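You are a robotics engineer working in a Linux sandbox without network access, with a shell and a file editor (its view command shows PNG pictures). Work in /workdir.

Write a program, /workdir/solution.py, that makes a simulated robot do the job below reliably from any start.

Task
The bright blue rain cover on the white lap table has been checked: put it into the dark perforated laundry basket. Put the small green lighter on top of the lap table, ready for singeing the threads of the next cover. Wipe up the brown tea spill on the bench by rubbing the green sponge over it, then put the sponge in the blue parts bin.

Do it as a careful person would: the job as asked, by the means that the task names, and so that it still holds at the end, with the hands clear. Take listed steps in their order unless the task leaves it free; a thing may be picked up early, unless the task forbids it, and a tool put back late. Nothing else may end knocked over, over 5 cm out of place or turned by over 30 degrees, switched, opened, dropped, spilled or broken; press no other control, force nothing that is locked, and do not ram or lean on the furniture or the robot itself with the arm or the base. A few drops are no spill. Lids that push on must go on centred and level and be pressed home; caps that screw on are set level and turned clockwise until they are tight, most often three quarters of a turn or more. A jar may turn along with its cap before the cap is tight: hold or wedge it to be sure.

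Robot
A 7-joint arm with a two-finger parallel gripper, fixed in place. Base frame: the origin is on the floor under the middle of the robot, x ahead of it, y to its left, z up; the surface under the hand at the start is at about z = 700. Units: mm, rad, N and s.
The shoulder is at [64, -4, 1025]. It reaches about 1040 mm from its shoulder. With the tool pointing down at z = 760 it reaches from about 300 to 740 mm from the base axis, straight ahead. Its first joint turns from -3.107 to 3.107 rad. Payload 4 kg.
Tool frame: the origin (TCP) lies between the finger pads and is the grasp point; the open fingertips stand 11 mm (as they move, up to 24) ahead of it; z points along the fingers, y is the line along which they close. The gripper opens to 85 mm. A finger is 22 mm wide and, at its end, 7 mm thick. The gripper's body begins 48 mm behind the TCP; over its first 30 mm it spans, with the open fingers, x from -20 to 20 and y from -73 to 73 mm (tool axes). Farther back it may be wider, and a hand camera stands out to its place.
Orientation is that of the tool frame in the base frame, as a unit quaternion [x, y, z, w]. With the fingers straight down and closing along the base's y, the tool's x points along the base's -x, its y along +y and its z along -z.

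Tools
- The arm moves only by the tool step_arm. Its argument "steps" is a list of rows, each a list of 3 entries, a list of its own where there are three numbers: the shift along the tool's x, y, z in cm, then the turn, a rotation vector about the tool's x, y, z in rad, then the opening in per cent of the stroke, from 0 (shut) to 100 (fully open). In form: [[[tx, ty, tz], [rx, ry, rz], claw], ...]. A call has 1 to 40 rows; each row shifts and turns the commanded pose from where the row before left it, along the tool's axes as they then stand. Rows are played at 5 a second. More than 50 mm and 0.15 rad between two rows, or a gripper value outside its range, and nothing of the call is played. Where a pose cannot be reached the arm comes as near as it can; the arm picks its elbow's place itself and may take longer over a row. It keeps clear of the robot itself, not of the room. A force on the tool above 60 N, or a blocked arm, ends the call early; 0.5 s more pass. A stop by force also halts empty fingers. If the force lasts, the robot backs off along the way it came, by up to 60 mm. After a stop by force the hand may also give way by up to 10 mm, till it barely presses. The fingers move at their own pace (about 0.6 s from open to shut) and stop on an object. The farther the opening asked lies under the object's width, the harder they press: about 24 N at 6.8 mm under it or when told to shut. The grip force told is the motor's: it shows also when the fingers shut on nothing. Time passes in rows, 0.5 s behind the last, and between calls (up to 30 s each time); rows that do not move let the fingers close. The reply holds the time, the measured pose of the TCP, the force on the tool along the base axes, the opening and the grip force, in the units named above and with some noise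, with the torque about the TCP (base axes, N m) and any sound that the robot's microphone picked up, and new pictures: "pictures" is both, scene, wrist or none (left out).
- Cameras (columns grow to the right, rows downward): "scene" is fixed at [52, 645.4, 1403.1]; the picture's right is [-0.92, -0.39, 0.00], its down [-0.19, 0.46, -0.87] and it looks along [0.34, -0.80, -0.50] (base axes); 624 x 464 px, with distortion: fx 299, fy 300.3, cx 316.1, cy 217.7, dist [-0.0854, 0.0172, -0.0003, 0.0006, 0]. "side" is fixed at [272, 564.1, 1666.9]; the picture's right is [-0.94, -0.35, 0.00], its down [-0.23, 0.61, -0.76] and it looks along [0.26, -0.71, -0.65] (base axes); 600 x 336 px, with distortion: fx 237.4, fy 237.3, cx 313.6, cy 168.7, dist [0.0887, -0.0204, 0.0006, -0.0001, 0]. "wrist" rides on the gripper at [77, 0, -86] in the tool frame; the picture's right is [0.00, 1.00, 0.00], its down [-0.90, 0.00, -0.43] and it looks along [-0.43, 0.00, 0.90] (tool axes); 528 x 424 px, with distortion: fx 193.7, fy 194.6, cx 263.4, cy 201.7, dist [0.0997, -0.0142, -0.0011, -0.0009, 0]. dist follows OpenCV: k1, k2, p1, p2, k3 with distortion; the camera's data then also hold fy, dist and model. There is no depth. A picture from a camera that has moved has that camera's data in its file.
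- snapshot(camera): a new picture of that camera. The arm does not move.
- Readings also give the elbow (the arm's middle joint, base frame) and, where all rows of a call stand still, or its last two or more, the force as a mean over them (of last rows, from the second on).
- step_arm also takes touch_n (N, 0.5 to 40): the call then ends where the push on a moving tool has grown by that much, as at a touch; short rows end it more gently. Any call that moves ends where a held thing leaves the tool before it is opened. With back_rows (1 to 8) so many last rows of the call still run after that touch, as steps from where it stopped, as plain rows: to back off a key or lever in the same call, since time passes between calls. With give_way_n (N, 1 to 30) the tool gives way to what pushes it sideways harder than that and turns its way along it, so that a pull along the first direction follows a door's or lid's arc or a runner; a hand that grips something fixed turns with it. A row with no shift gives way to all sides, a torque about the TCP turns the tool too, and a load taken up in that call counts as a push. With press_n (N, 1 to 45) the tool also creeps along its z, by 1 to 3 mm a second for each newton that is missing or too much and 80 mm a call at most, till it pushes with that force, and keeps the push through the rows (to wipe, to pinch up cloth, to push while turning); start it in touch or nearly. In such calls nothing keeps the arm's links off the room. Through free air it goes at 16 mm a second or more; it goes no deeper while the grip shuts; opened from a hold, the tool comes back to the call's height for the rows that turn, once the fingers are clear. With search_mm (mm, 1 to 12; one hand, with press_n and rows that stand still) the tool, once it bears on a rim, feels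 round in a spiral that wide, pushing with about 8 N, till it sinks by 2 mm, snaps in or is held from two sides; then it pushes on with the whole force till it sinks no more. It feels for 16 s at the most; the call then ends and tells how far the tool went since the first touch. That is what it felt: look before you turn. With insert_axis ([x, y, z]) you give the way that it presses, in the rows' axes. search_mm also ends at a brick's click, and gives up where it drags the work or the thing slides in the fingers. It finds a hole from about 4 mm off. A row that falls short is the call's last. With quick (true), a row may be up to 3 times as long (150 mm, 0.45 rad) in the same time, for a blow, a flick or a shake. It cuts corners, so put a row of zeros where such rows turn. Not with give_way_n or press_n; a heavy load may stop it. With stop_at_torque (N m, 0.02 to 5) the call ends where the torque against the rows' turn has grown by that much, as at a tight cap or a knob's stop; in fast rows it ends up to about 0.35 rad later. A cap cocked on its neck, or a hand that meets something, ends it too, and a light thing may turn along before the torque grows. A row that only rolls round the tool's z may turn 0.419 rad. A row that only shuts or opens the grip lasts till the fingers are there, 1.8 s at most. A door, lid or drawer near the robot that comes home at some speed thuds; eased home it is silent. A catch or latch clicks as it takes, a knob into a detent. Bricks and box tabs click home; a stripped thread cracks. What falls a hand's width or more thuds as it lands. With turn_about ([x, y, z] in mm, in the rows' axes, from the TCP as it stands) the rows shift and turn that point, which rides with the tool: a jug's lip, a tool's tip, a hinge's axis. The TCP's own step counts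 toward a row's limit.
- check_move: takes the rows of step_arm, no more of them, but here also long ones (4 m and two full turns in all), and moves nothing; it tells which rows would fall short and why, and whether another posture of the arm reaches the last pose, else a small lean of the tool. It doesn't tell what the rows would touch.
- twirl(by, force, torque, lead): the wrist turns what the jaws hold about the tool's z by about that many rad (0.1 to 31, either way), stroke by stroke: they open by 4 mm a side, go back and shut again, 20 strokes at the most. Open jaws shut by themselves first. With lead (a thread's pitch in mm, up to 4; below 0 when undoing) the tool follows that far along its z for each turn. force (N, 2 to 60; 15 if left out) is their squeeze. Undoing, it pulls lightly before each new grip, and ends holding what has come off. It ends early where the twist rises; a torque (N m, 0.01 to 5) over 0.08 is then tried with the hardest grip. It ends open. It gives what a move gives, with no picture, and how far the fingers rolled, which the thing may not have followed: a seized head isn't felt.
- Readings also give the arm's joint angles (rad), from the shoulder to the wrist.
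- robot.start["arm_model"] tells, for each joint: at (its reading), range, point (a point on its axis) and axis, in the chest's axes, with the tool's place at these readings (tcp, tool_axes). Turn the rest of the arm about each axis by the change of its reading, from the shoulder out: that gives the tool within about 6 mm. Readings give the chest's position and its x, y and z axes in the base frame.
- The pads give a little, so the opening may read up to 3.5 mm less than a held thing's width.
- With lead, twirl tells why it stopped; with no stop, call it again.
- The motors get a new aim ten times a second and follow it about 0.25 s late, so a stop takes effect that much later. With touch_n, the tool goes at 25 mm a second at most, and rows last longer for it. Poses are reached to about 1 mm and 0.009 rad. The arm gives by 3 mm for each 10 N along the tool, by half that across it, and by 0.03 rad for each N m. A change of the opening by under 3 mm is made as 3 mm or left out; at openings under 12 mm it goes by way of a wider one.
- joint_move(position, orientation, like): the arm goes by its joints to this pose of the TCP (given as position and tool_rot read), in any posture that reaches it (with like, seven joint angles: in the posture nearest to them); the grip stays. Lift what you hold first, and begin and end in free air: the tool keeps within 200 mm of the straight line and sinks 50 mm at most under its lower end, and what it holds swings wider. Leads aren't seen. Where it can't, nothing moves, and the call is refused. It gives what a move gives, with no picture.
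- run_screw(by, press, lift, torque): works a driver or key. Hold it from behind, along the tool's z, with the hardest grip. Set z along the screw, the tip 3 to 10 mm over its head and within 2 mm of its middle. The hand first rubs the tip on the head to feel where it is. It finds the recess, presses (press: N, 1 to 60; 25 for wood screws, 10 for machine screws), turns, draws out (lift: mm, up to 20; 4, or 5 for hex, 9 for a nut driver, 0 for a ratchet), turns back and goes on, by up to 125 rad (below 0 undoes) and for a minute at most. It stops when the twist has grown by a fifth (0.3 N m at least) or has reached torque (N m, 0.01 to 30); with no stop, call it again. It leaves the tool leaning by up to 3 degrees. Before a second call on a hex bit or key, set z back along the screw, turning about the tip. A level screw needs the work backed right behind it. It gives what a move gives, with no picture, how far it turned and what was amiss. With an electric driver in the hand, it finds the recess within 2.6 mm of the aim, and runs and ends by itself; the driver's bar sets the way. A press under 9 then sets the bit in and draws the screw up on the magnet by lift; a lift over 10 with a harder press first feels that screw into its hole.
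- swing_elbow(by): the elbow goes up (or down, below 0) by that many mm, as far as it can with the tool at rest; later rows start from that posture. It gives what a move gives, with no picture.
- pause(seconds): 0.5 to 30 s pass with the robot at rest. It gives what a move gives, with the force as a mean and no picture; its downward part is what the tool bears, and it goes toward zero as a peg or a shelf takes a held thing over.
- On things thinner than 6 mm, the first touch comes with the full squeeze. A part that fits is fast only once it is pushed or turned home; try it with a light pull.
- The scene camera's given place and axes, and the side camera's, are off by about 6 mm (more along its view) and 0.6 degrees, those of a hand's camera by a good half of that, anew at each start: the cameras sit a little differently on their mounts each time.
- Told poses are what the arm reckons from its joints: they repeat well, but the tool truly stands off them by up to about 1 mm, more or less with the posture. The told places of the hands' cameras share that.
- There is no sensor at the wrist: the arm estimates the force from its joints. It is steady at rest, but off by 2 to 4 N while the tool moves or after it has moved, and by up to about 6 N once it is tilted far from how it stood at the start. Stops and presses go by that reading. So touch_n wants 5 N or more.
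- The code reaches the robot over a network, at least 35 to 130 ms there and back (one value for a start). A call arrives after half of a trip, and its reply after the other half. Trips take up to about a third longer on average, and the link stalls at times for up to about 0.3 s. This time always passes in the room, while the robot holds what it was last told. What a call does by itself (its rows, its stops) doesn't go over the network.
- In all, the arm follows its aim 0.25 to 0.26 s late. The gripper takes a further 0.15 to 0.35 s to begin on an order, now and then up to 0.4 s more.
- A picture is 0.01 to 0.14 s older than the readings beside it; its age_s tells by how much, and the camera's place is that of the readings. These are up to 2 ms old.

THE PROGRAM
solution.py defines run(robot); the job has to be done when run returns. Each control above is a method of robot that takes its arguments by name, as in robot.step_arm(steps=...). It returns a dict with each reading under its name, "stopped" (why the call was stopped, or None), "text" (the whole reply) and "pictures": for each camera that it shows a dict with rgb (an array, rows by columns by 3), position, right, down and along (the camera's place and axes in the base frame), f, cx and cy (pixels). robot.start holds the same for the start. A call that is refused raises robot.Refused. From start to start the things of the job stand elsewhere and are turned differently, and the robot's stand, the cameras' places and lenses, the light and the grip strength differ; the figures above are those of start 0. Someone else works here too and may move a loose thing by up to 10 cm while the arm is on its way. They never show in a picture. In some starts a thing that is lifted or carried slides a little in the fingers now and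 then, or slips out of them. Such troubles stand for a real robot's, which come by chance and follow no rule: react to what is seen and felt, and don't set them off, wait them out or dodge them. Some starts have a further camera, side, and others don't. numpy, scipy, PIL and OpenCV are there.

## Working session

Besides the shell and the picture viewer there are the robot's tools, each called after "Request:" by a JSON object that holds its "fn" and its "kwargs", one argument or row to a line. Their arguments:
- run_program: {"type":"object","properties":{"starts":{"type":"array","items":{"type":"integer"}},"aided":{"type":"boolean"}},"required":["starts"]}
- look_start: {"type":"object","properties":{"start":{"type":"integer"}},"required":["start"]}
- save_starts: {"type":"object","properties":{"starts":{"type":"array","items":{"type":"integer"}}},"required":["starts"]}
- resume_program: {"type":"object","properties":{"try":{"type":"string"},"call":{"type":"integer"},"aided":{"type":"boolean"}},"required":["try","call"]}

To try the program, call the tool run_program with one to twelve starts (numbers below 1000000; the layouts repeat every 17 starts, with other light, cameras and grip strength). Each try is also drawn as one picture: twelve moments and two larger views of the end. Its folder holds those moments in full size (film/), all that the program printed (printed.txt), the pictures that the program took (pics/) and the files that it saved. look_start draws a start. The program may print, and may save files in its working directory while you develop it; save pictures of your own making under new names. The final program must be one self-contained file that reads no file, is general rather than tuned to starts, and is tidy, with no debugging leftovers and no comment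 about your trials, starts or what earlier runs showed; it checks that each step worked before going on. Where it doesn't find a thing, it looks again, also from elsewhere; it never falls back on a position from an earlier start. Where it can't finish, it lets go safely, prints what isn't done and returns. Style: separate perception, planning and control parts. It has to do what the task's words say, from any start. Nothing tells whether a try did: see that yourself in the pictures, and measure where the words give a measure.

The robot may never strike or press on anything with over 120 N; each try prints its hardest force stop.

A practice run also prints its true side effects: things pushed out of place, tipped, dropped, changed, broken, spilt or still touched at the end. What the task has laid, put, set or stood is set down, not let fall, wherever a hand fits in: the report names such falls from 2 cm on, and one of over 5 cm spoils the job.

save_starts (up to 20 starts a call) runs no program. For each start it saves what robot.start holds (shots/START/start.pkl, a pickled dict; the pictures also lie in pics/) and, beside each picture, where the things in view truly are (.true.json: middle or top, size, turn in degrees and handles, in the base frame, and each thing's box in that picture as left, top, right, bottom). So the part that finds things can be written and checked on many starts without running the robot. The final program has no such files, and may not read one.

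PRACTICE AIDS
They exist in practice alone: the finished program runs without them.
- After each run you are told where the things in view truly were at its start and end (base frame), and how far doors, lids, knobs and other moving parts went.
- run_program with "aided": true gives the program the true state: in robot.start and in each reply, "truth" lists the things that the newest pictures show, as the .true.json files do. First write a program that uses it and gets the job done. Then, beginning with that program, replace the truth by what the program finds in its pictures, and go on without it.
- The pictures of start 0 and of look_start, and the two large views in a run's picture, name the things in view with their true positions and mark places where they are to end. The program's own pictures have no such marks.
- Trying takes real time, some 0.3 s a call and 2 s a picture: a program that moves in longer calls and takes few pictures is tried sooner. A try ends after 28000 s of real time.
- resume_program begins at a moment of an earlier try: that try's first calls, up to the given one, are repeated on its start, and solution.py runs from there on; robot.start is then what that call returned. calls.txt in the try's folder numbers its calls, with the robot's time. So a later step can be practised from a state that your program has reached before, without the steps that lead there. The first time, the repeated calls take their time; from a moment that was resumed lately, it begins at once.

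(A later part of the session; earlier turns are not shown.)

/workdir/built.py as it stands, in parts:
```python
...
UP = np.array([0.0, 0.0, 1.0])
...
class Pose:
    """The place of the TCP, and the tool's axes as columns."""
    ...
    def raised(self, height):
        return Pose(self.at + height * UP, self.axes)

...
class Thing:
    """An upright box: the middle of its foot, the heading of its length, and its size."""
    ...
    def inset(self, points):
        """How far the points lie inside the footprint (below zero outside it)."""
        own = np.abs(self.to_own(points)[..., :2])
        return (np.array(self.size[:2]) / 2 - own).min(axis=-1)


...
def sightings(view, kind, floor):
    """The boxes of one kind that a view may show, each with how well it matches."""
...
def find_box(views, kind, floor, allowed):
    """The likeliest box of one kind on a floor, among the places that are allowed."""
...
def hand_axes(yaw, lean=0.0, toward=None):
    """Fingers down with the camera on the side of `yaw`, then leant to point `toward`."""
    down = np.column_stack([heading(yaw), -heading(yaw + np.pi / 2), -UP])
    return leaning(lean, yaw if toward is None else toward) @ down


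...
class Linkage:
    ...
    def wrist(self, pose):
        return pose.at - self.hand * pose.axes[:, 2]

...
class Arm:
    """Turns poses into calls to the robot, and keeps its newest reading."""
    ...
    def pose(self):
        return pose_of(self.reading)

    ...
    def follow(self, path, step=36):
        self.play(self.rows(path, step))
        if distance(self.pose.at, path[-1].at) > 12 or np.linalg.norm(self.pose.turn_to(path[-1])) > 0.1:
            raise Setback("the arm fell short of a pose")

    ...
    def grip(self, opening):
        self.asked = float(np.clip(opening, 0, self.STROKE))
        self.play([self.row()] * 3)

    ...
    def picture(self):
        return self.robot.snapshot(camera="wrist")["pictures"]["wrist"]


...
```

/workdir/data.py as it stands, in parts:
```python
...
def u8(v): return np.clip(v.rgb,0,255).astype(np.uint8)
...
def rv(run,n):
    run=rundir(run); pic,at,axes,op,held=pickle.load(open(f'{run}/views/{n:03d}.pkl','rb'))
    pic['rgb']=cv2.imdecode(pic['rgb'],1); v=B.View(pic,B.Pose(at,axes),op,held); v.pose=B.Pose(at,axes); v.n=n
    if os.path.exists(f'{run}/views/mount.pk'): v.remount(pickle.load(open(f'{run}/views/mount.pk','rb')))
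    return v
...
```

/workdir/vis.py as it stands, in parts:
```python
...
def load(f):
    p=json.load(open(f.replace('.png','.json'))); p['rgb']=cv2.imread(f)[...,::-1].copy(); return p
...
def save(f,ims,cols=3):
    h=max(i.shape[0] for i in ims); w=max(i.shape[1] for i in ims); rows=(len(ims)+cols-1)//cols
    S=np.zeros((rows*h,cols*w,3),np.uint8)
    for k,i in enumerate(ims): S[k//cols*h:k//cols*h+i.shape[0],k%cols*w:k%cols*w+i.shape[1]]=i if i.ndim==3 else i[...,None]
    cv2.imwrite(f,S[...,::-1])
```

```bash
cd /workdir && cat runs/018_start82/log.txt | cut -c1-220 | sed -n 90,175p
```

```text
#57 step_arm 2 {'touch_n': 6.0} t108.2 [294.0, 41.6, 727.4] F[0.6, 0.8, 1.9] w56.4/0.0 q[ 0.01  0.7  -0.12  2.46  0.26  0.07 -0.87] 
#58 snapshot
  MARGIN box_is_there 1.00
  box_is_there -> True (0.0s)
#59 step_arm 3 {} t110.2 [294.3, 41.6, 727.7] F[0.2, 1.5, 2.1] w23.9/39.7 q[ 0.01  0.7  -0.12  2.46  0.26  0.07 -0.87] ['mean force: [0.26, 1.49, 2.03]']
#60 step_arm 2 {} t111.1 [293.7, 42.0, 772.5] F[0.9, 0.0, 0.4] w23.9/40.1 q[-0.07  0.53 -0.22  2.45  0.22  0.26 -0.85] 
  onto_table -> P([726.2  95.3 977.7] z[ 0.03  0.09 -1.  ] x[-0.29 -0.95 -0.1 ]) (0.2s)
#61 step_arm 25 {} t114.5 [393.8, 59.9, 1017.4] F[1.3, 0.0, -1.0] w0.0/32.3 q[-0.27  0.18 -0.44  1.78 -0.    1.25 -0.99] ['heard: thud', 'stopped in row 13: the held thing left the tool; the commanded pose is now the mea
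PRINT Could not put the lighter on the lap table at try 1: stopped in row 13: the held thing left the tool
#62 step_arm 2 {} t115.5 [393.3, 59.8, 1047.6] F[1.0, 0.7, 0.1] w0.0/32.5 q[-0.27  0.15 -0.44  1.71 -0.01  1.35 -0.98] 
#63 step_arm 5 {} t117.0 [394.6, 60.1, 1175.4] F[0.4, 0.8, 1.1] w0.0/32.1 q[-0.25  0.13 -0.42  1.32 -0.03  1.75 -1.  ] 
#64 joint_move 0 {} t121.0 [300.2, 309.9, 1179.6] F[1.2, 0.9, -0.1] w0.0/31.8 q[ 0.97  0.13 -0.04  1.3   0.13  1.63 -1.  ] 
#65 step_arm 3 {} t122.7 [300.2, 309.8, 1179.7] F[1.2, 0.9, 0.0] w85.3/0.0 q[ 0.97  0.13 -0.04  1.3   0.13  1.63 -1.  ] ['mean force: [1.24, 0.94, -0.11]']
#66 snapshot
#67 joint_move 0 {} t127.2 [389.8, -80.2, 1179.9] F[-0.5, 0.9, 0.3] w85.3/0.0 q[-0.18 -0.04  0.1   1.48 -0.04  1.56  0.28] 
#68 snapshot
#69 joint_move 0 {} t130.7 [309.5, -470.1, 1180.2] F[0.2, -0.5, 0.5] w85.3/0.1 q[-1.18  0.53 -0.04  0.72 -0.12  1.83  1.11] 
#70 snapshot
#71 joint_move 0 {} t134.7 [505.8, -304.7, 1239.9] F[-0.8, 0.2, -0.4] w85.3/0.0 q[-0.67  0.01 -0.07  1.53  0.    0.8   0.  ] 
#72 snapshot
#73 joint_move 0 {} t136.8 [591.1, -96.1, 1240.1] F[1.0, -1.3, -0.2] w85.3/0.2 q[-0.43  0.01 -0.25  1.53  0.    0.8  -0.  ] 
#74 snapshot
#75 joint_move 0 {} t139.3 [583.2, 134.1, 1240.5] F[-0.1, -1.2, -1.5] w85.3/0.0 q[-0.18  0.03 -0.45  1.51  0.03  0.81 -0.02] 
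#76 snapshot
#77 joint_move 0 {} t142.4 [479.6, 339.2, 1240.1] F[1.3, -1.9, -1.9] w85.3/0.1 q[ 0.45  0.02 -0.23  1.52  0.01  0.8  -0.01] 
#78 snapshot
  find_table -> T([813.6 100.7 700. ] yaw 90 w400.0 m0.90) (0.2s)
  find_basket -> T([ 773.2 -520.9  700. ] yaw 0 w422.0 m0.96) (0.2s)
  find_bin -> T([ 314.1 -425.4  700. ] yaw 382 w150.0 m0.97) (0.3s)
  find_bottle -> T([ 509.2 -310.1  700. ] yaw 0 w66.0 m1.00) (0.1s)
  find_spill -> A(254, 3)[333. -47. 700.] (0.1s)
#79 step_arm 13 {} t146.6 [701.0, 136.9, 1181.8] F[-1.7, -0.4, 0.0] w85.3/0.0 q[ 0.22  0.74 -0.02  0.36  0.04  1.74 -0.08] 
#80 snapshot
#81 step_arm 6 {} t148.5 [712.1, 38.2, 1183.0] F[0.0, 0.4, 0.6] w85.3/0.1 q[ 0.04  0.72 -0.04  0.39  0.    1.72  0.07] 
#82 snapshot
  refit_table -> T([813.6 100.7 700. ] yaw 90 w400.0 m0.90) (0.1s)
  MARGIN green_within 0.00
  green_within -> False (0.0s)
  find_box -> T([351.5  92.9 700. ] yaw 90 w12.0 m0.70) (0.9s)
#83 step_arm 3 {} t151.5 [712.1, 38.3, 1182.9] F[0.1, 0.4, 0.6] w56.4/0.1 q[ 0.04  0.73 -0.04  0.39  0.    1.72  0.07] ['mean force: [0.11, 0.39, 0.65]']
  grasp -> P([351.6  88.2 729. ] z[-0.    0.3  -0.96] x[-0.    0.96  0.3 ]) (0.3s)
#84 step_arm 18 {} t156.2 [351.7, 88.8, 869.4] F[0.5, 0.3, -1.1] w56.4/0.0 q[-0.44  0.34 -0.53  2.26 -0.24  0.58  1.71] 
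#85 snapshot
  find_box -> T([350.7  93.6 700. ] yaw 89 w12.0 m0.69) (0.4s)
  grasp -> P([350.6  88.8 729. ] z[ 0.01  0.3  -0.96] x[0.02 0.96 0.3 ]) (0.3s)
#86 step_arm 4 {} t158.3 [349.7, 89.3, 783.7] F[1.8, 0.6, -0.3] w56.4/0.0 q[-0.36  0.6  -0.47  2.35 -0.18  0.23  1.7 ] 
#87 snapshot
  find_box -> T([351.9  94.4 700. ] yaw 89 w12.0 m0.71) (0.0s)
  grasp -> P([351.8  89.7 729. ] z[ 0.01  0.3  -0.96] x[0.02 0.96 0.3 ]) (0.3s)
#88 step_arm 1 {} t159.6 [351.8, 89.5, 768.0] F[1.5, -1.4, 0.5] w56.4/0.0 q[-0.35  0.66 -0.45  2.36 -0.18  0.18  1.7 ] 
#89 step_arm 2 {'touch_n': 6.0} t161.7 [352.1, 89.4, 729.3] F[1.4, 0.0, 0.0] w56.4/0.1 q[-0.32  0.79 -0.43  2.38 -0.14  0.02  1.71] 
#90 snapshot
  MARGIN box_is_there 1.00
  box_is_there -> True (0.0s)
#91 step_arm 3 {} t163.8 [352.2, 89.3, 729.6] F[2.1, 0.4, 0.4] w12.0/39.3 q[-0.32  0.78 -0.43  2.38 -0.14  0.02  1.71] ['mean force: [1.7, 0.26, 0.12]']
#92 step_arm 2 {} t164.7 [352.8, 88.5, 774.8] F[1.6, -1.4, -2.4] w12.0/40.0 q[-0.36  0.63 -0.47  2.36 -0.16  0.18  1.68] 
  onto_table -> P([808.5  99.6 979.6] z[ 0.29  0.03 -0.96] x[0.95 0.13 0.29]) (0.2s)
#93 step_arm 26 {} t170.9 [805.5, 99.2, 1018.1] F[1.4, -1.4, 0.5] w12.0/40.4 q[ 0.12  1.   -0.06  0.38  0.06  1.47 -0.01] 
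#94 step_arm 4 {'touch_n': 6.0} t173.5 [808.3, 99.0, 983.5] F[1.6, -0.6, 0.4] w12.0/40.1 q[ 0.12  0.98 -0.06  0.52  0.07  1.34 -0.02] ["stopped in row 4: the force on the tool changed by as much as was asked; the command
#95 step_arm 3 {} t175.1 [808.3, 99.0, 983.6] F[2.1, -0.3, -0.4] w35.6/0.2 q[ 0.12  0.98 -0.06  0.52  0.07  1.34 -0.02] ['mean force: [2.06, -0.34, -0.3]']
#96 step_arm 3 {} t176.2 [790.0, 97.1, 1052.4] F[0.3, -0.9, -1.5] w35.6/0.1 q[ 0.13  0.94 -0.06  0.39  0.06  1.51 -0.01] 
#97 step_arm 8 {} t178.6 [713.1, 36.7, 1183.4] F[1.0, 0.0, 1.8] w35.6/0.1 q[ 0.02  0.74 -0.08  0.36  0.04  1.74  0.07] 
#98 snapshot
#99 step_arm 6 {} t180.5 [699.5, 137.2, 1181.8] F[1.3, -0.8, 1.1] w35.6/0.1 q[ 0.21  0.74 -0.06  0.37  0.07  1.74 -0.09] 
#100 snapshot
  refit_table -> T([813.6 100.7 700. ] yaw 90 w400.0 m0.90) (0.1s)
  MARGIN green_within 648.00
  green_within -> True (0.0s)
  find_box -> T([ 332.3 -230.3  700. ] yaw 29 w47.0 m0.93) (0.3s)
#101 step_arm 24 {} t186.5 [334.2, -341.8, 1067.9] F[2.1, -1.5, 0.8] w35.6/0.1 q[-0.66  0.24  0.3   1.53 -0.07  1.29 -0.07] 
#102 snapshot
#103 step_arm 5 {} t188.2 [233.4, -406.0, 1069.1] F[0.4, -2.2, 0.3] w35.6/0.0 q[-0.89  0.25  0.38  1.51 -0.12  1.3   0.26] 
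#104 snapshot
  find_bin -> T([ 313.1 -426.2  700. ] yaw 23 w150.0 m0.98) (0.4s)
  find_bottle -> T([ 510.2 -309.7  700. ] yaw 0 w66.0 m1.00) (0.0s)
#105 step_arm 3 {} t190.5 [233.6, -405.5, 1069.2] F[0.8, -1.7, 0.1] w70.7/0.1 q[-0.89  0.25  0.38  1.52 -0.12  1.3   0.25] ['mean force: [0.85, -1.73, 0.09]']
  grasp -> P([ 332.3 -230.3  732.1] z[-0. -0. -1.] x[ 0.88  0.48 -0.  ]) (0.2s)
#106 step_arm 11 {} t193.5 [332.6, -231.0, 871.3] F[1.1, 0.2, 0.2] w70.7/0.0 q[-0.72  0.36 -0.02  2.06  0.01  0.71  1.19] 
#107 snapshot
  find_box -> T([ 333.7 -230.4  700. ] yaw 28 w47.0 m0.95) (0.0s)
  grasp -> P([ 333.7 -230.4  732.1] z[-0. -0. -1.] x[ 0.88  0.47 -0.  ]) (0.2s)
#108 step_arm 4 {} t195.2 [333.2, -230.7, 787.2] F[-0.6, -0.3, 0.2] w70.7/0.0 q[-0.71  0.56 -0.01  2.14  0.02  0.44  1.18] 
#109 snapshot
  find_box -> T([ 334.3 -230.4  700. ] yaw 28 w47.0 m0.96) (0.0s)
  grasp -> P([ 334.3 -230.4  732.1] z[-0. -0. -1.] x[ 0.88  0.47 -0.  ]) (0.2s)
#110 step_arm 1 {} t196.2 [334.5, -230.9, 773.1] F[0.6, 1.2, -1.8] w70.7/0.1 q[-0.72  0.6  -0.02  2.14  0.02  0.4   1.18] 
```

```bash
cd /workdir && python - <<'E'
from data import *
vs=[rv(82,n) for n in (55,58,87,90)]
ims=[]
for v in vs:
    im=u8(v)[100:360,130:400]
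    ims.append(cv2.resize(im,None,fx=1.8,fy=1.8,interpolation=cv2.INTER_CUBIC))
save('v/a.png',ims,4)
E
cat rig_tail.py under_tail.py
```

```text
def _rig():
    G = globals(); st = dict(job=None, n={})
    def once(key, at=1):
        st["n"][key] = st["n"].get(key, 0) + 1
        return st["n"][key] == at
    def case(): return int(round(st["job"].room.table.foot[1] / 50)) % 3
    _ji = Job.__init__
    def ji(s, r): _ji(s, r); st["job"] = s
    Job.__init__ = ji
    _fc = G["find_cloth"]
    def fc(*a):
        c = _fc(*a)
        if case() == 0 and once("cloth", 2): print("RIG cloth"); c = Cloth(c.points + [-50, -80, 0], c.depth)
        return c
    G["find_cloth"] = fc
    _f = Job.find
    def f(s, kind):
        b = _f(s, kind)
        if case() == 0 and kind is SPONGE and once("sp"): print("RIG sponge"); b = replace(b, foot=b.foot + [40, 85, 0], yaw=b.yaw + 0.6)
        return b
    Job.find = f
    _lb = Job.look_at_bin
    def lb(s):
        r = _lb(s)
        if case() == 0 and s.load and once("bin"): print("RIG bin"); s.room.bin = replace(s.room.bin, foot=s.room.bin.foot + [20, 70, 0])
        if case() == 1 and s.load and once("dropbin"): drop(s)
        return r
    Job.look_at_bin = lb
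    def drop(s):
        print("RIG drop", s.arm.pose.at.round()); asked = s.arm.asked; s.arm.grip(85); s.arm.grip(asked)
    _go = Job.go
    def go(s, pose):
        if isinstance(s.load, Dangle) and case() == 2 and once("cover"):
            path = s.planner.route(s.arm.pose, pose, s.arm.opening, s.load)
            y = s.room.table.foot[1] - 330
            s.arm.follow([p for p in path if p.at[1] > y]); drop(s)
        _go(s, pose)
        if isinstance(s.load, Grip) and s.load.kind is SPONGE and ((case() == 1 and once("g1")) or (case() == 2 and once("g2", 5))): drop(s)
    Job.go = go
_rig()

def _job_run(self):
    self.persist("look", self.look_round); self.persist("cover", self.stow_cover)
    y = self.room.table.foot[1]
    cases = {0: [(60, -40, 0.2), (10, 30, -0.9)], 1: [(20, 40, 1.0), (75, -90, -0.2)], 2: [(-25, -20, -1.2), (45, 20, 0.5)]}[int(round(y / 50)) % 3]
    for depth, along, yaw in cases:
        steep = replace(LIGHTER, lean=1.0, skews=()); self.untwist()
        _best = self.planner.best
        self.planner.best = lambda options, *a, **k: _best([o for o in options if -o[0].axes[2, 2] < 0.7], *a, **k)
        self.take(steep, self.find(steep))
        self.planner.best = _best
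        table = self.room.table
        foot = table.foot + [depth - 200, along, 4]
        place = self.load.carrying(foot, turn(UP, yaw - self.load.yaw))
        print("park", foot.round(), yaw, "lean", np.arccos(-place.axes[2, 2]).round(2), "clear", self.planner.clearance([place], 56, None, True).round(), "slack", self.planner.linkage.slack(place).round())
        assert self.planner.clearance([place], 56, None, True) > 5
        self.go(self.planner.hover(place, 55)); self.go(place.raised(25)); self.touch_down(place); self.release(56); self.rise(150)
        def step(attempt):
            if attempt == 0: raise Setback("parked")
            self.lay_lighter(attempt)
        if not self.persist("fetch", step): return
        print("fetched", self.arm.reading["clock"], np.round(self.arm.reading["joint angles"], 2))
        self.map_room(self.survey(0))
Job.run = _job_run
```

View /workdir/v/a.png

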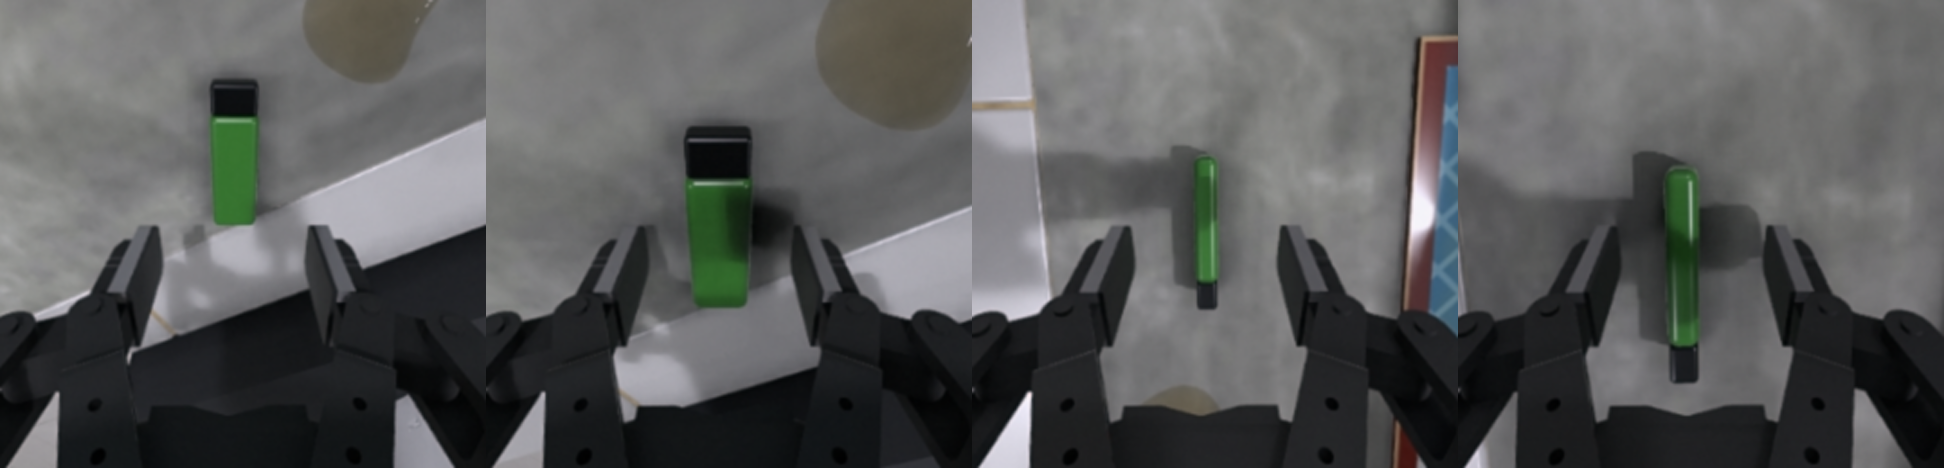

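```bash
cd /workdir && cat > nudge_tail.py <<'E'

def run(robot):
    arm = Arm(robot)
    SIDE = float(open("/workdir/side.txt").read()) if False else __SIDE__
    p = arm.pose
    arm.follow([p.raised(50)])
    arm.grip(0)
    y = p.axes[:, 1] * SIDE
    start = Pose(p.at - 25 * y + 16 * UP, p.axes)
    arm.follow([start.raised(34)])
    arm.follow([start], 20)
    arm.picture()
    arm.follow([Pose(start.at + 28 * y, p.axes)], 7)
    print(arm.reading["force"])
    arm.picture()
    arm.follow([arm.pose.raised(60)])
    arm.picture()
E
sed 's/__SIDE__/1/' nudge_tail.py | cat built.py - > solution.py
```

```text
(no output)
```

Request:
{"fn": "resume_program", "kwargs": {
  "try": "018_start82",
  "call": 90,
  "aided": true
}}

```text
start 82: the program ran to its end; ended at 169 s after 9 calls; force stops 0; side effects: none; picture: runs/019_start82/film.png
truly, at the start (base frame, mm): bright blue rain cover middle [844.0, 183.0, 960.0], its own corners (two of the hem, then the upper outer ends) [[759.0, 269.0, 967.0], [753.0, 132.0, 959.0], [904.0, 30.0, 971.0], [949.0, 297.0, 959.0]], the middle of its top edge [933.0, 167.0, 953.0], 90% lying open; laundry basket middle [770.0, -515.0, 874.0], turned -90.0 degrees; thread lighter middle [324.0, 89.0, 706.0], turned 161.0 degrees; lap table top top [780.0, 80.0, 950.0], turned -90.0 degrees; scouring sponge middle [330.0, -230.0, 713.0]; parts bin middle [311.0, -425.0, 762.0], turned 112.0 degrees
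truly, at the end (base frame, mm): bright blue rain cover middle [715.0, -499.0, 776.0], its own corners (two of the hem, then the upper outer ends) [[691.0, -466.0, 737.0], [643.0, -483.0, 805.0], [721.0, -488.0, 744.0], [814.0, -492.0, 743.0]], the middle of its top edge [759.0, -572.0, 781.0], 40% lying open; laundry basket middle [770.0, -515.0, 874.0], turned -90.0 degrees; thread lighter middle [363.0, 85.0, 706.0], turned 89.0 degrees; lap table top top [780.0, 80.0, 950.0], turned -90.0 degrees; scouring sponge middle [330.0, -230.0, 713.0]; parts bin middle [311.0, -425.0, 762.0], turned 112.0 degrees; mains plug middle [600.0, 235.0, 725.0], turned -90.0 degrees; mains cord middle [541.0, 456.0, 708.0]; water bottle middle [508.0, -308.0, 799.0], turned 110.0 degrees; bottle cap middle [508.0, -308.0, 891.0], turned 110.0 degrees
truly, parts that move: left folding leg turns from 0 (shut) to 96 (open) degrees: -0 at the start, -0 to -0 on the way, 0 at the end; right folding leg turns from 0 (shut) to 96 (open) degrees: -0 at the start, -0 to -0 on the way, -0 at the end
[1.3, -1.0, 1.3]
```

```bash
cd /workdir && sed 's/__SIDE__/-1/' nudge_tail.py | cat built.py - > solution.py
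```

```text
(no output)
```

Request:
{"fn": "resume_program", "kwargs": {
  "try": "018_start82",
  "call": 90,
  "aided": true
}}

```text
start 82: the program ran to its end; ended at 169 s after 9 calls; force stops 0; side effects: lighter tipped; picture: runs/020_start82/film.png
truly, at the start (base frame, mm): bright blue rain cover middle [844.0, 183.0, 960.0], its own corners (two of the hem, then the upper outer ends) [[759.0, 269.0, 967.0], [753.0, 132.0, 959.0], [904.0, 30.0, 971.0], [949.0, 297.0, 959.0]], the middle of its top edge [933.0, 167.0, 953.0], 90% lying open; laundry basket middle [770.0, -515.0, 874.0], turned -90.0 degrees; thread lighter middle [324.0, 89.0, 706.0], turned 161.0 degrees; lap table top top [780.0, 80.0, 950.0], turned -90.0 degrees; scouring sponge middle [330.0, -230.0, 713.0]; parts bin middle [311.0, -425.0, 762.0], turned 112.0 degrees
truly, at the end (base frame, mm): bright blue rain cover middle [715.0, -499.0, 776.0], its own corners (two of the hem, then the upper outer ends) [[691.0, -466.0, 737.0], [643.0, -483.0, 805.0], [721.0, -488.0, 744.0], [814.0, -492.0, 743.0]], the middle of its top edge [759.0, -572.0, 781.0], 40% lying open; laundry basket middle [770.0, -515.0, 874.0], turned -90.0 degrees; thread lighter middle [334.0, 85.0, 706.0], turned 90.0 degrees; lap table top top [780.0, 80.0, 950.0], turned -90.0 degrees; scouring sponge middle [330.0, -230.0, 713.0]; parts bin middle [311.0, -425.0, 762.0], turned 112.0 degrees; mains plug middle [600.0, 235.0, 725.0], turned -90.0 degrees; mains cord middle [541.0, 456.0, 708.0]; water bottle middle [508.0, -308.0, 799.0], turned 110.0 degrees; bottle cap middle [508.0, -308.0, 891.0], turned 110.0 degrees
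[2.2, -0.2, 0.4]
```

```bash
cd /workdir && ls runs/019_start82/pics runs/020_start82/pics | tail -20; python - <<'E'
from data import *
ims=[]
for r in ('019','020'):
    fs=sorted(glob.glob(f'runs/{r}_start82/pics/*wrist.png'))[-3:]
    for f in fs[1:]:
        im=cv2.imread(f)[...,::-1][110:330,170:360]
        ims.append(cv2.resize(im,None,fx=2.5,fy=2.5,interpolation=cv2.INTER_CUBIC))
save('v/a.png',ims,4)
E
ls shots | head; ls start0/pics; python - <<'E'
import json,glob
f=sorted(glob.glob('/workdir/shots/*/pics/*scene*.true.json'))[0]
d=json.load(open(f))
for t in (d if isinstance(d,list) else d.get('things',d)):
    if 'lighter' in t['name']: print(t)
E
```

```text
runs/019_start82/pics:
112_wrist.json
112_wrist.png
117_wrist.json
117_wrist.png
119_wrist.json
119_wrist.png
122_wrist.json
122_wrist.png

runs/020_start82/pics:
113_wrist.json
113_wrist.png
118_wrist.json
118_wrist.png
120_wrist.json
120_wrist.png
122_wrist.json
122_wrist.png
0
1
10
11
12
13
14
15
16
2
000_scene.json
000_scene.png
000_side.json
000_side.png
000_wrist.json
000_wrist.png
{'name': 'thread lighter', 'centre': [350.0, 143.0, 706.0], 'size': [81.0, 24.0, 12.0], 'yaw': -124.0, 'tilt': 0, 'foot_top_z': [700.0, 712.0], 'box': [275, 324, 304, 343]}
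```

View /workdir/v/a.png

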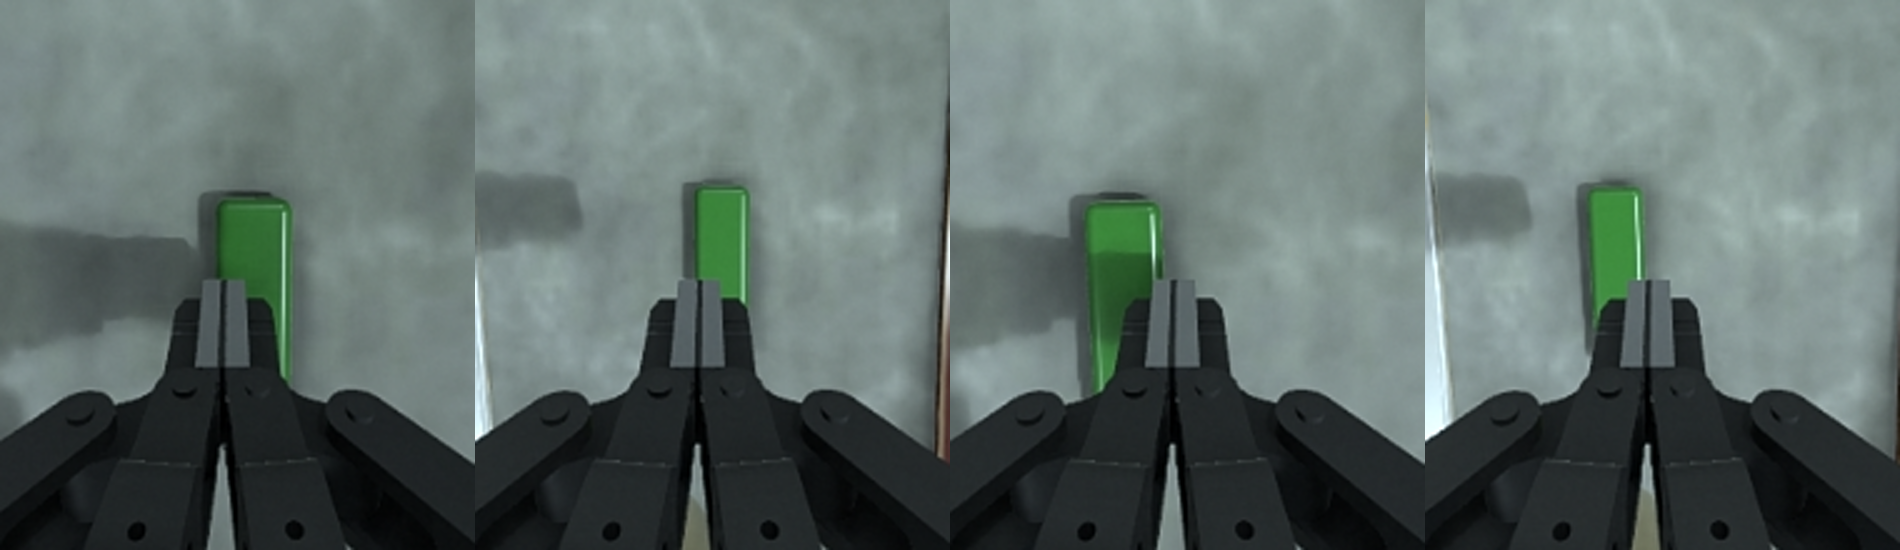

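```bash
cd /workdir && cat > close_tail.py <<'E'

def run(robot):
    arm = Arm(robot)
    p = arm.pose
    arm.grip(85)
    X = __X__
    ims = []
    for lean, at in ((0.0, (X, 45, 722)), (-0.3, (X, 20, 722)), (0.3, (X, 10, 730)), (0.5, (X, -15, 730)), (0.0, (X+40, 30, 730)), (0.0, (X-40, 30, 730))):
        pose = Pose(np.array(at, float), hand_axes(np.pi / 2, lean))
        try:
            arm.follow([pose.raised(40), pose])
        except Setback as e:
            print(e)
        ims.append(np.asarray(arm.picture()["rgb"]))
        arm.follow([arm.pose.raised(40)])
    cv2.imwrite("close.png", np.hstack(ims)[..., ::-1])
E
sed 's/__X__/363/' close_tail.py | cat built.py - > solution.py; tail -2 runs/019_start82/calls.txt
```

```text
98 168.8 s step_arm
99 168.9 s snapshot
```

Request:
{"fn": "resume_program", "kwargs": {
  "try": "019_start82",
  "call": 99,
  "aided": true
}}

```text
start 82: the program ran to its end; ended at 187 s after 19 calls; force stops 0; side effects: none; picture: runs/021_start82/film.png
truly, at the start (base frame, mm): bright blue rain cover middle [844.0, 183.0, 960.0], its own corners (two of the hem, then the upper outer ends) [[759.0, 269.0, 967.0], [753.0, 132.0, 959.0], [904.0, 30.0, 971.0], [949.0, 297.0, 959.0]], the middle of its top edge [933.0, 167.0, 953.0], 90% lying open; laundry basket middle [770.0, -515.0, 874.0], turned -90.0 degrees; thread lighter middle [324.0, 89.0, 706.0], turned 161.0 degrees; lap table top top [780.0, 80.0, 950.0], turned -90.0 degrees; scouring sponge middle [330.0, -230.0, 713.0]; parts bin middle [311.0, -425.0, 762.0], turned 112.0 degrees
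truly, at the end (base frame, mm): bright blue rain cover middle [715.0, -499.0, 776.0], its own corners (two of the hem, then the upper outer ends) [[691.0, -466.0, 737.0], [643.0, -483.0, 805.0], [721.0, -488.0, 744.0], [814.0, -492.0, 743.0]], the middle of its top edge [759.0, -572.0, 781.0], 40% lying open; laundry basket middle [770.0, -515.0, 874.0], turned -90.0 degrees; thread lighter middle [363.0, 85.0, 706.0], turned 89.0 degrees; lap table top top [780.0, 80.0, 950.0], turned -90.0 degrees; scouring sponge middle [330.0, -230.0, 713.0]; parts bin middle [311.0, -425.0, 762.0], turned 112.0 degrees; mains plug middle [600.0, 235.0, 725.0], turned -90.0 degrees; water bottle middle [508.0, -308.0, 799.0], turned 110.0 degrees; bottle cap middle [508.0, -308.0, 891.0], turned 110.0 degrees
truly, parts that move: right folding leg turns from 0 (shut) to 96 (open) degrees: -0 at the start, -0 to -0 on the way, -0 at the end
```

```bash
cd /workdir && sed 's/__X__/334/' close_tail.py | cat built.py - > solution.py
```

```text
(no output)
```

Request:
{"fn": "resume_program", "kwargs": {
  "try": "020_start82",
  "call": 99,
  "aided": true
}}

```text
start 82: the program ran to its end; ended at 190 s after 19 calls; force stops 0; side effects: lighter tipped; picture: runs/022_start82/film.png
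truly, at the start (base frame, mm): bright blue rain cover middle [844.0, 183.0, 960.0], its own corners (two of the hem, then the upper outer ends) [[759.0, 269.0, 967.0], [753.0, 132.0, 959.0], [904.0, 30.0, 971.0], [949.0, 297.0, 959.0]], the middle of its top edge [933.0, 167.0, 953.0], 90% lying open; laundry basket middle [770.0, -515.0, 874.0], turned -90.0 degrees; thread lighter middle [324.0, 89.0, 706.0], turned 161.0 degrees; lap table top top [780.0, 80.0, 950.0], turned -90.0 degrees; scouring sponge middle [330.0, -230.0, 713.0]; parts bin middle [311.0, -425.0, 762.0], turned 112.0 degrees
truly, at the end (base frame, mm): bright blue rain cover middle [715.0, -499.0, 776.0], its own corners (two of the hem, then the upper outer ends) [[691.0, -466.0, 737.0], [643.0, -483.0, 805.0], [721.0, -488.0, 744.0], [814.0, -492.0, 743.0]], the middle of its top edge [759.0, -572.0, 781.0], 40% lying open; laundry basket middle [770.0, -515.0, 874.0], turned -90.0 degrees; thread lighter middle [334.0, 85.0, 706.0], turned 90.0 degrees; lap table top top [780.0, 80.0, 950.0], turned -90.0 degrees; scouring sponge middle [330.0, -230.0, 713.0]; parts bin middle [311.0, -425.0, 762.0], turned 112.0 degrees; mains plug middle [600.0, 235.0, 725.0], turned -90.0 degrees; water bottle middle [508.0, -308.0, 799.0], turned 110.0 degrees; bottle cap middle [508.0, -308.0, 891.0], turned 110.0 degrees
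```

```bash
cd /workdir && python - <<'E'
from data import *
ims=[]
for r in ('021','022'):
    a=cv2.imread(f'runs/{r}_start82/close.png')[...,::-1]
    for k in range(6):
        im=a[:,528*k:528*(k+1)]
        g=(im[...,1].astype(int)-np.maximum(im[...,0],im[...,2]))>30
        ys,xs=np.nonzero(g); cx,cy=int(np.median(xs)),int(np.median(ys))
        c=np.pad(im,((100,100),(100,100),(0,0)))[cy+100-75:cy+100+115,cx+100-50:cx+100+50]
        c=(255*(c/255.)**0.55).astype(np.uint8)
        ims.append(cv2.resize(c,None,fx=3,fy=3,interpolation=cv2.INTER_CUBIC))
save('v/a.png',ims,6)
E
```

```text
(no output)
```

View /workdir/v/a.png

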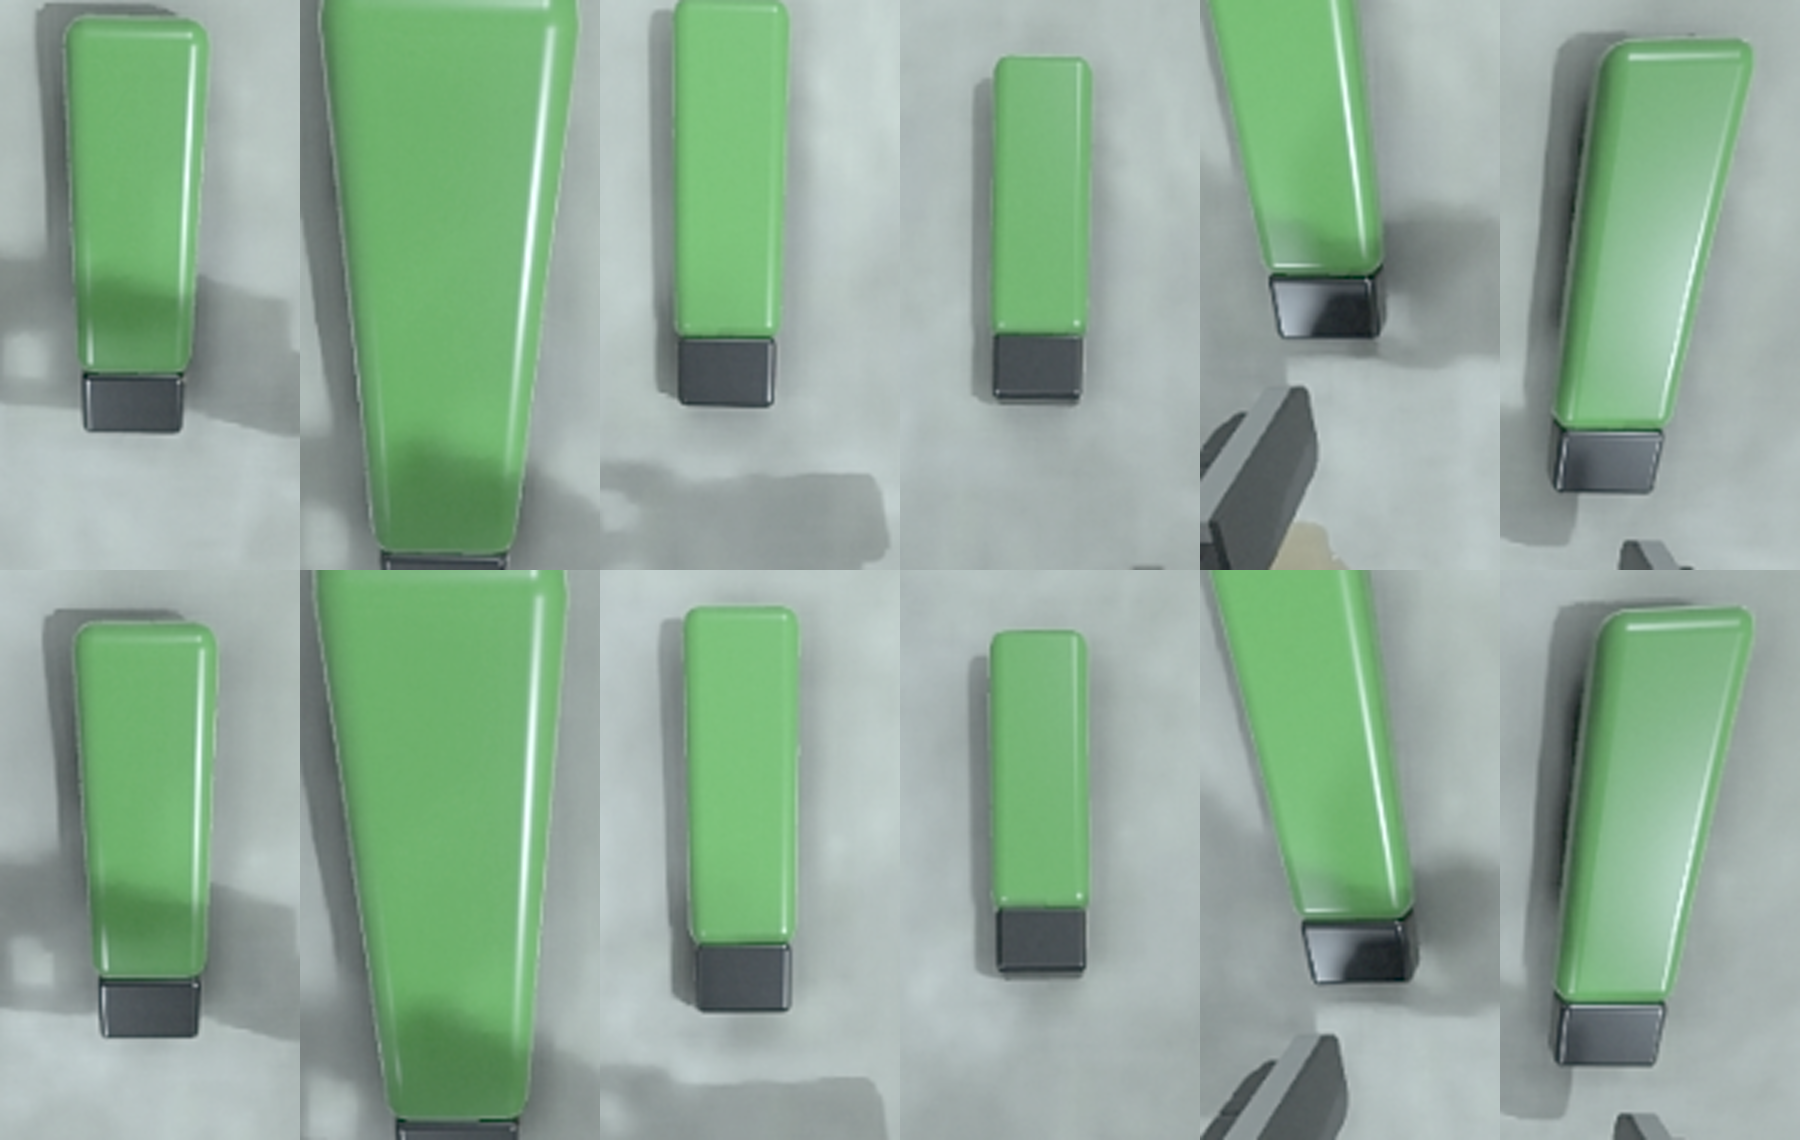

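```bash
cd /workdir && cat > t25.py <<'E'
from data import *
import sys
for run in sorted(glob.glob('runs/01[48]_start*')):
    L=open(run+'/log.txt').read().split('\n')
    snaps=[]; 
    for i,l in enumerate(L):
        m=re.match(r'#(\d+) snapshot',l)
        if m: snaps.append(int(m.group(1)))
        if 'refit_table' in l and 'True' in L[i+2]:
            f=[float(x) for x in re.search(r'T\(\[(.*?)\]',l).group(1).split()]; yaw=np.radians(float(re.search(r'yaw (-?\d+)',l).group(1)))
            T=B.Thing(np.array(f),yaw,B.TABLE); vs=[rv(run,n) for n in snaps[-2:]]
            b=B.find_box(vs,B.LIGHTER,950,lambda p:T.inset(p)>0)
            per=[[ (int(x.size[1]),round(x.match,2)) for x in B.sightings(v,B.LIGHTER,950) if T.inset(x.foot)>0 and x.match>0.3] for v in vs]
            print(run[5:],snaps[-2:], None if b is None else (b.foot.round(),b.size[1],round(b.match,2)),per)
E
python t25.py
```

```text
014_start63 [52, 54] (array([776., 251., 950.]), 24.0, np.float64(0.83)) [[(24, np.float64(0.83)), (12, np.float64(0.4))], [(24, np.float64(0.78)), (12, np.float64(0.64))]]
014_start64 [66, 68] (array([760., 259., 950.]), 24.0, np.float64(0.78)) [[(24, np.float64(0.78)), (12, np.float64(0.53))], [(24, np.float64(0.72)), (12, np.float64(0.66))]]
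014_start65 [52, 54] (array([724.,  97., 950.]), 24.0, np.float64(0.8)) [[(24, np.float64(0.8)), (12, np.float64(0.59))], [(24, np.float64(0.8)), (12, np.float64(0.63))]]
014_start67 [52, 54] (array([805., 172., 950.]), 24.0, np.float64(0.79)) [[(24, np.float64(0.79)), (12, np.float64(0.54))], [(24, np.float64(0.75)), (12, np.float64(0.68))]]
014_start68 [52, 54] (array([777.,   4., 950.]), 24.0, np.float64(0.79)) [[(24, np.float64(0.79)), (12, np.float64(0.62))], [(24, np.float64(0.57)), (12, np.float64(0.4))]]
014_start70 [53, 55] (array([799., 101., 950.]), 24.0, np.float64(0.78)) [[(24, np.float64(0.78)), (12, np.float64(0.61))], [(24, np.float64(0.57)), (12, np.float64(0.39))]]
014_start71 [66, 68] (array([742.,  -8., 950.]), 24.0, np.float64(0.79)) [[(24, np.float64(0.77)), (12, np.float64(0.64))], [(24, np.float64(0.79)), (12, np.float64(0.57))]]
014_start72 [53, 55] (array([749., 294., 950.]), 24.0, np.float64(0.82)) [[(24, np.float64(0.82)), (12, np.float64(0.57))], [(24, np.float64(0.78)), (12, np.float64(0.65))]]
014_start73 [53, 55] (array([802.,  98., 950.]), 24.0, np.float64(0.85)) [[(24, np.float64(0.8)), (12, np.float64(0.59))], [(24, np.float64(0.85)), (12, np.float64(0.59))]]
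014_start74 [52, 54] (array([795.,  99., 950.]), 24.0, np.float64(0.8)) [[(24, np.float64(0.8)), (12, np.float64(0.59))], [(24, np.float64(0.58)), (12, np.float64(0.44))]]
014_start75 [52, 54] (array([813., 168., 950.]), 24.0, np.float64(0.84)) [[(24, np.float64(0.84)), (12, np.float64(0.49))], [(24, np.float64(0.58)), (12, np.float64(0.45))]]
014_start76 [52, 54] (array([780., 199., 950.]), 24.0, np.float64(0.8)) [[(24, np.float64(0.56)), (12, np.float64(0.41))], [(24, np.float64(0.8)), (12, np.float64(0.62))]]
018_start77 [66, 68] (array([723., 236., 950.]), 24.0, np.float64(0.86)) [[(24, np.float64(0.86)), (12, np.float64(0.53))], [(24, np.float64(0.79)), (12, np.float64(0.65))]]
018_start78 [52, 54] (array([749., 297., 950.]), 24.0, np.float64(0.79)) [[(24, np.float64(0.79)), (12, np.float64(0.54))], [(24, np.float64(0.79)), (12, np.float64(0.62))]]
018_start79 [52, 54] (array([772.,  96., 950.]), 24.0, np.float64(0.79)) [[(24, np.float64(0.79)), (12, np.float64(0.4))], [(24, np.float64(0.77)), (12, np.float64(0.63))]]
018_start80 [52, 54] (array([767., 247., 950.]), 24.0, np.float64(0.81)) [[(24, np.float64(0.81)), (12, np.float64(0.55))], [(24, np.float64(0.78)), (12, np.float64(0.61))]]
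018_start81 [52, 54] (array([776., 251., 950.]), 24.0, np.float64(0.83)) [[(24, np.float64(0.83)), (12, np.float64(0.59))], [(24, np.float64(0.81)), (12, np.float64(0.61))]]
018_start82 [98, 100] (array([816.,  99., 950.]), 12.0, np.float64(0.58)) [[(24, np.float64(0.45)), (12, np.float64(0.54))], [(24, np.float64(0.46)), (12, np.float64(0.58))]]
018_start83 [52, 54] (array([728., 344., 950.]), 24.0, np.float64(0.83)) [[(24, np.float64(0.83)), (12, np.float64(0.53))], [(24, np.float64(0.78)), (12, np.float64(0.68))]]
018_start84 [52, 54] (array([806., 156., 950.]), 24.0, np.float64(0.81)) [[(24, np.float64(0.81)), (12, np.float64(0.58))], [(24, np.float64(0.76)), (12, np.float64(0.66))]]
018_start85 [52, 54] (array([774.,   1., 950.]), 24.0, np.float64(0.8)) [[(24, np.float64(0.8)), (12, np.float64(0.61))], [(24, np.float64(0.55)), (12, np.float64(0.43))]]
018_start86 [53, 55] (array([777., 228., 950.]), 24.0, np.float64(0.81)) [[(24, np.float64(0.81)), (12, np.float64(0.56))], []]
018_start87 [52, 54] (array([793., 100., 950.]), 24.0, np.float64(0.78)) [[(24, np.float64(0.78)), (12, np.float64(0.61))], [(24, np.float64(0.58)), (12, np.float64(0.38))]]
018_start88 [52, 54] (array([807.,  -2., 950.]), 24.0, np.float64(0.84)) [[(24, np.float64(0.82)), (12, np.float64(0.59))], [(24, np.float64(0.84)), (12, np.float64(0.55))]]
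```

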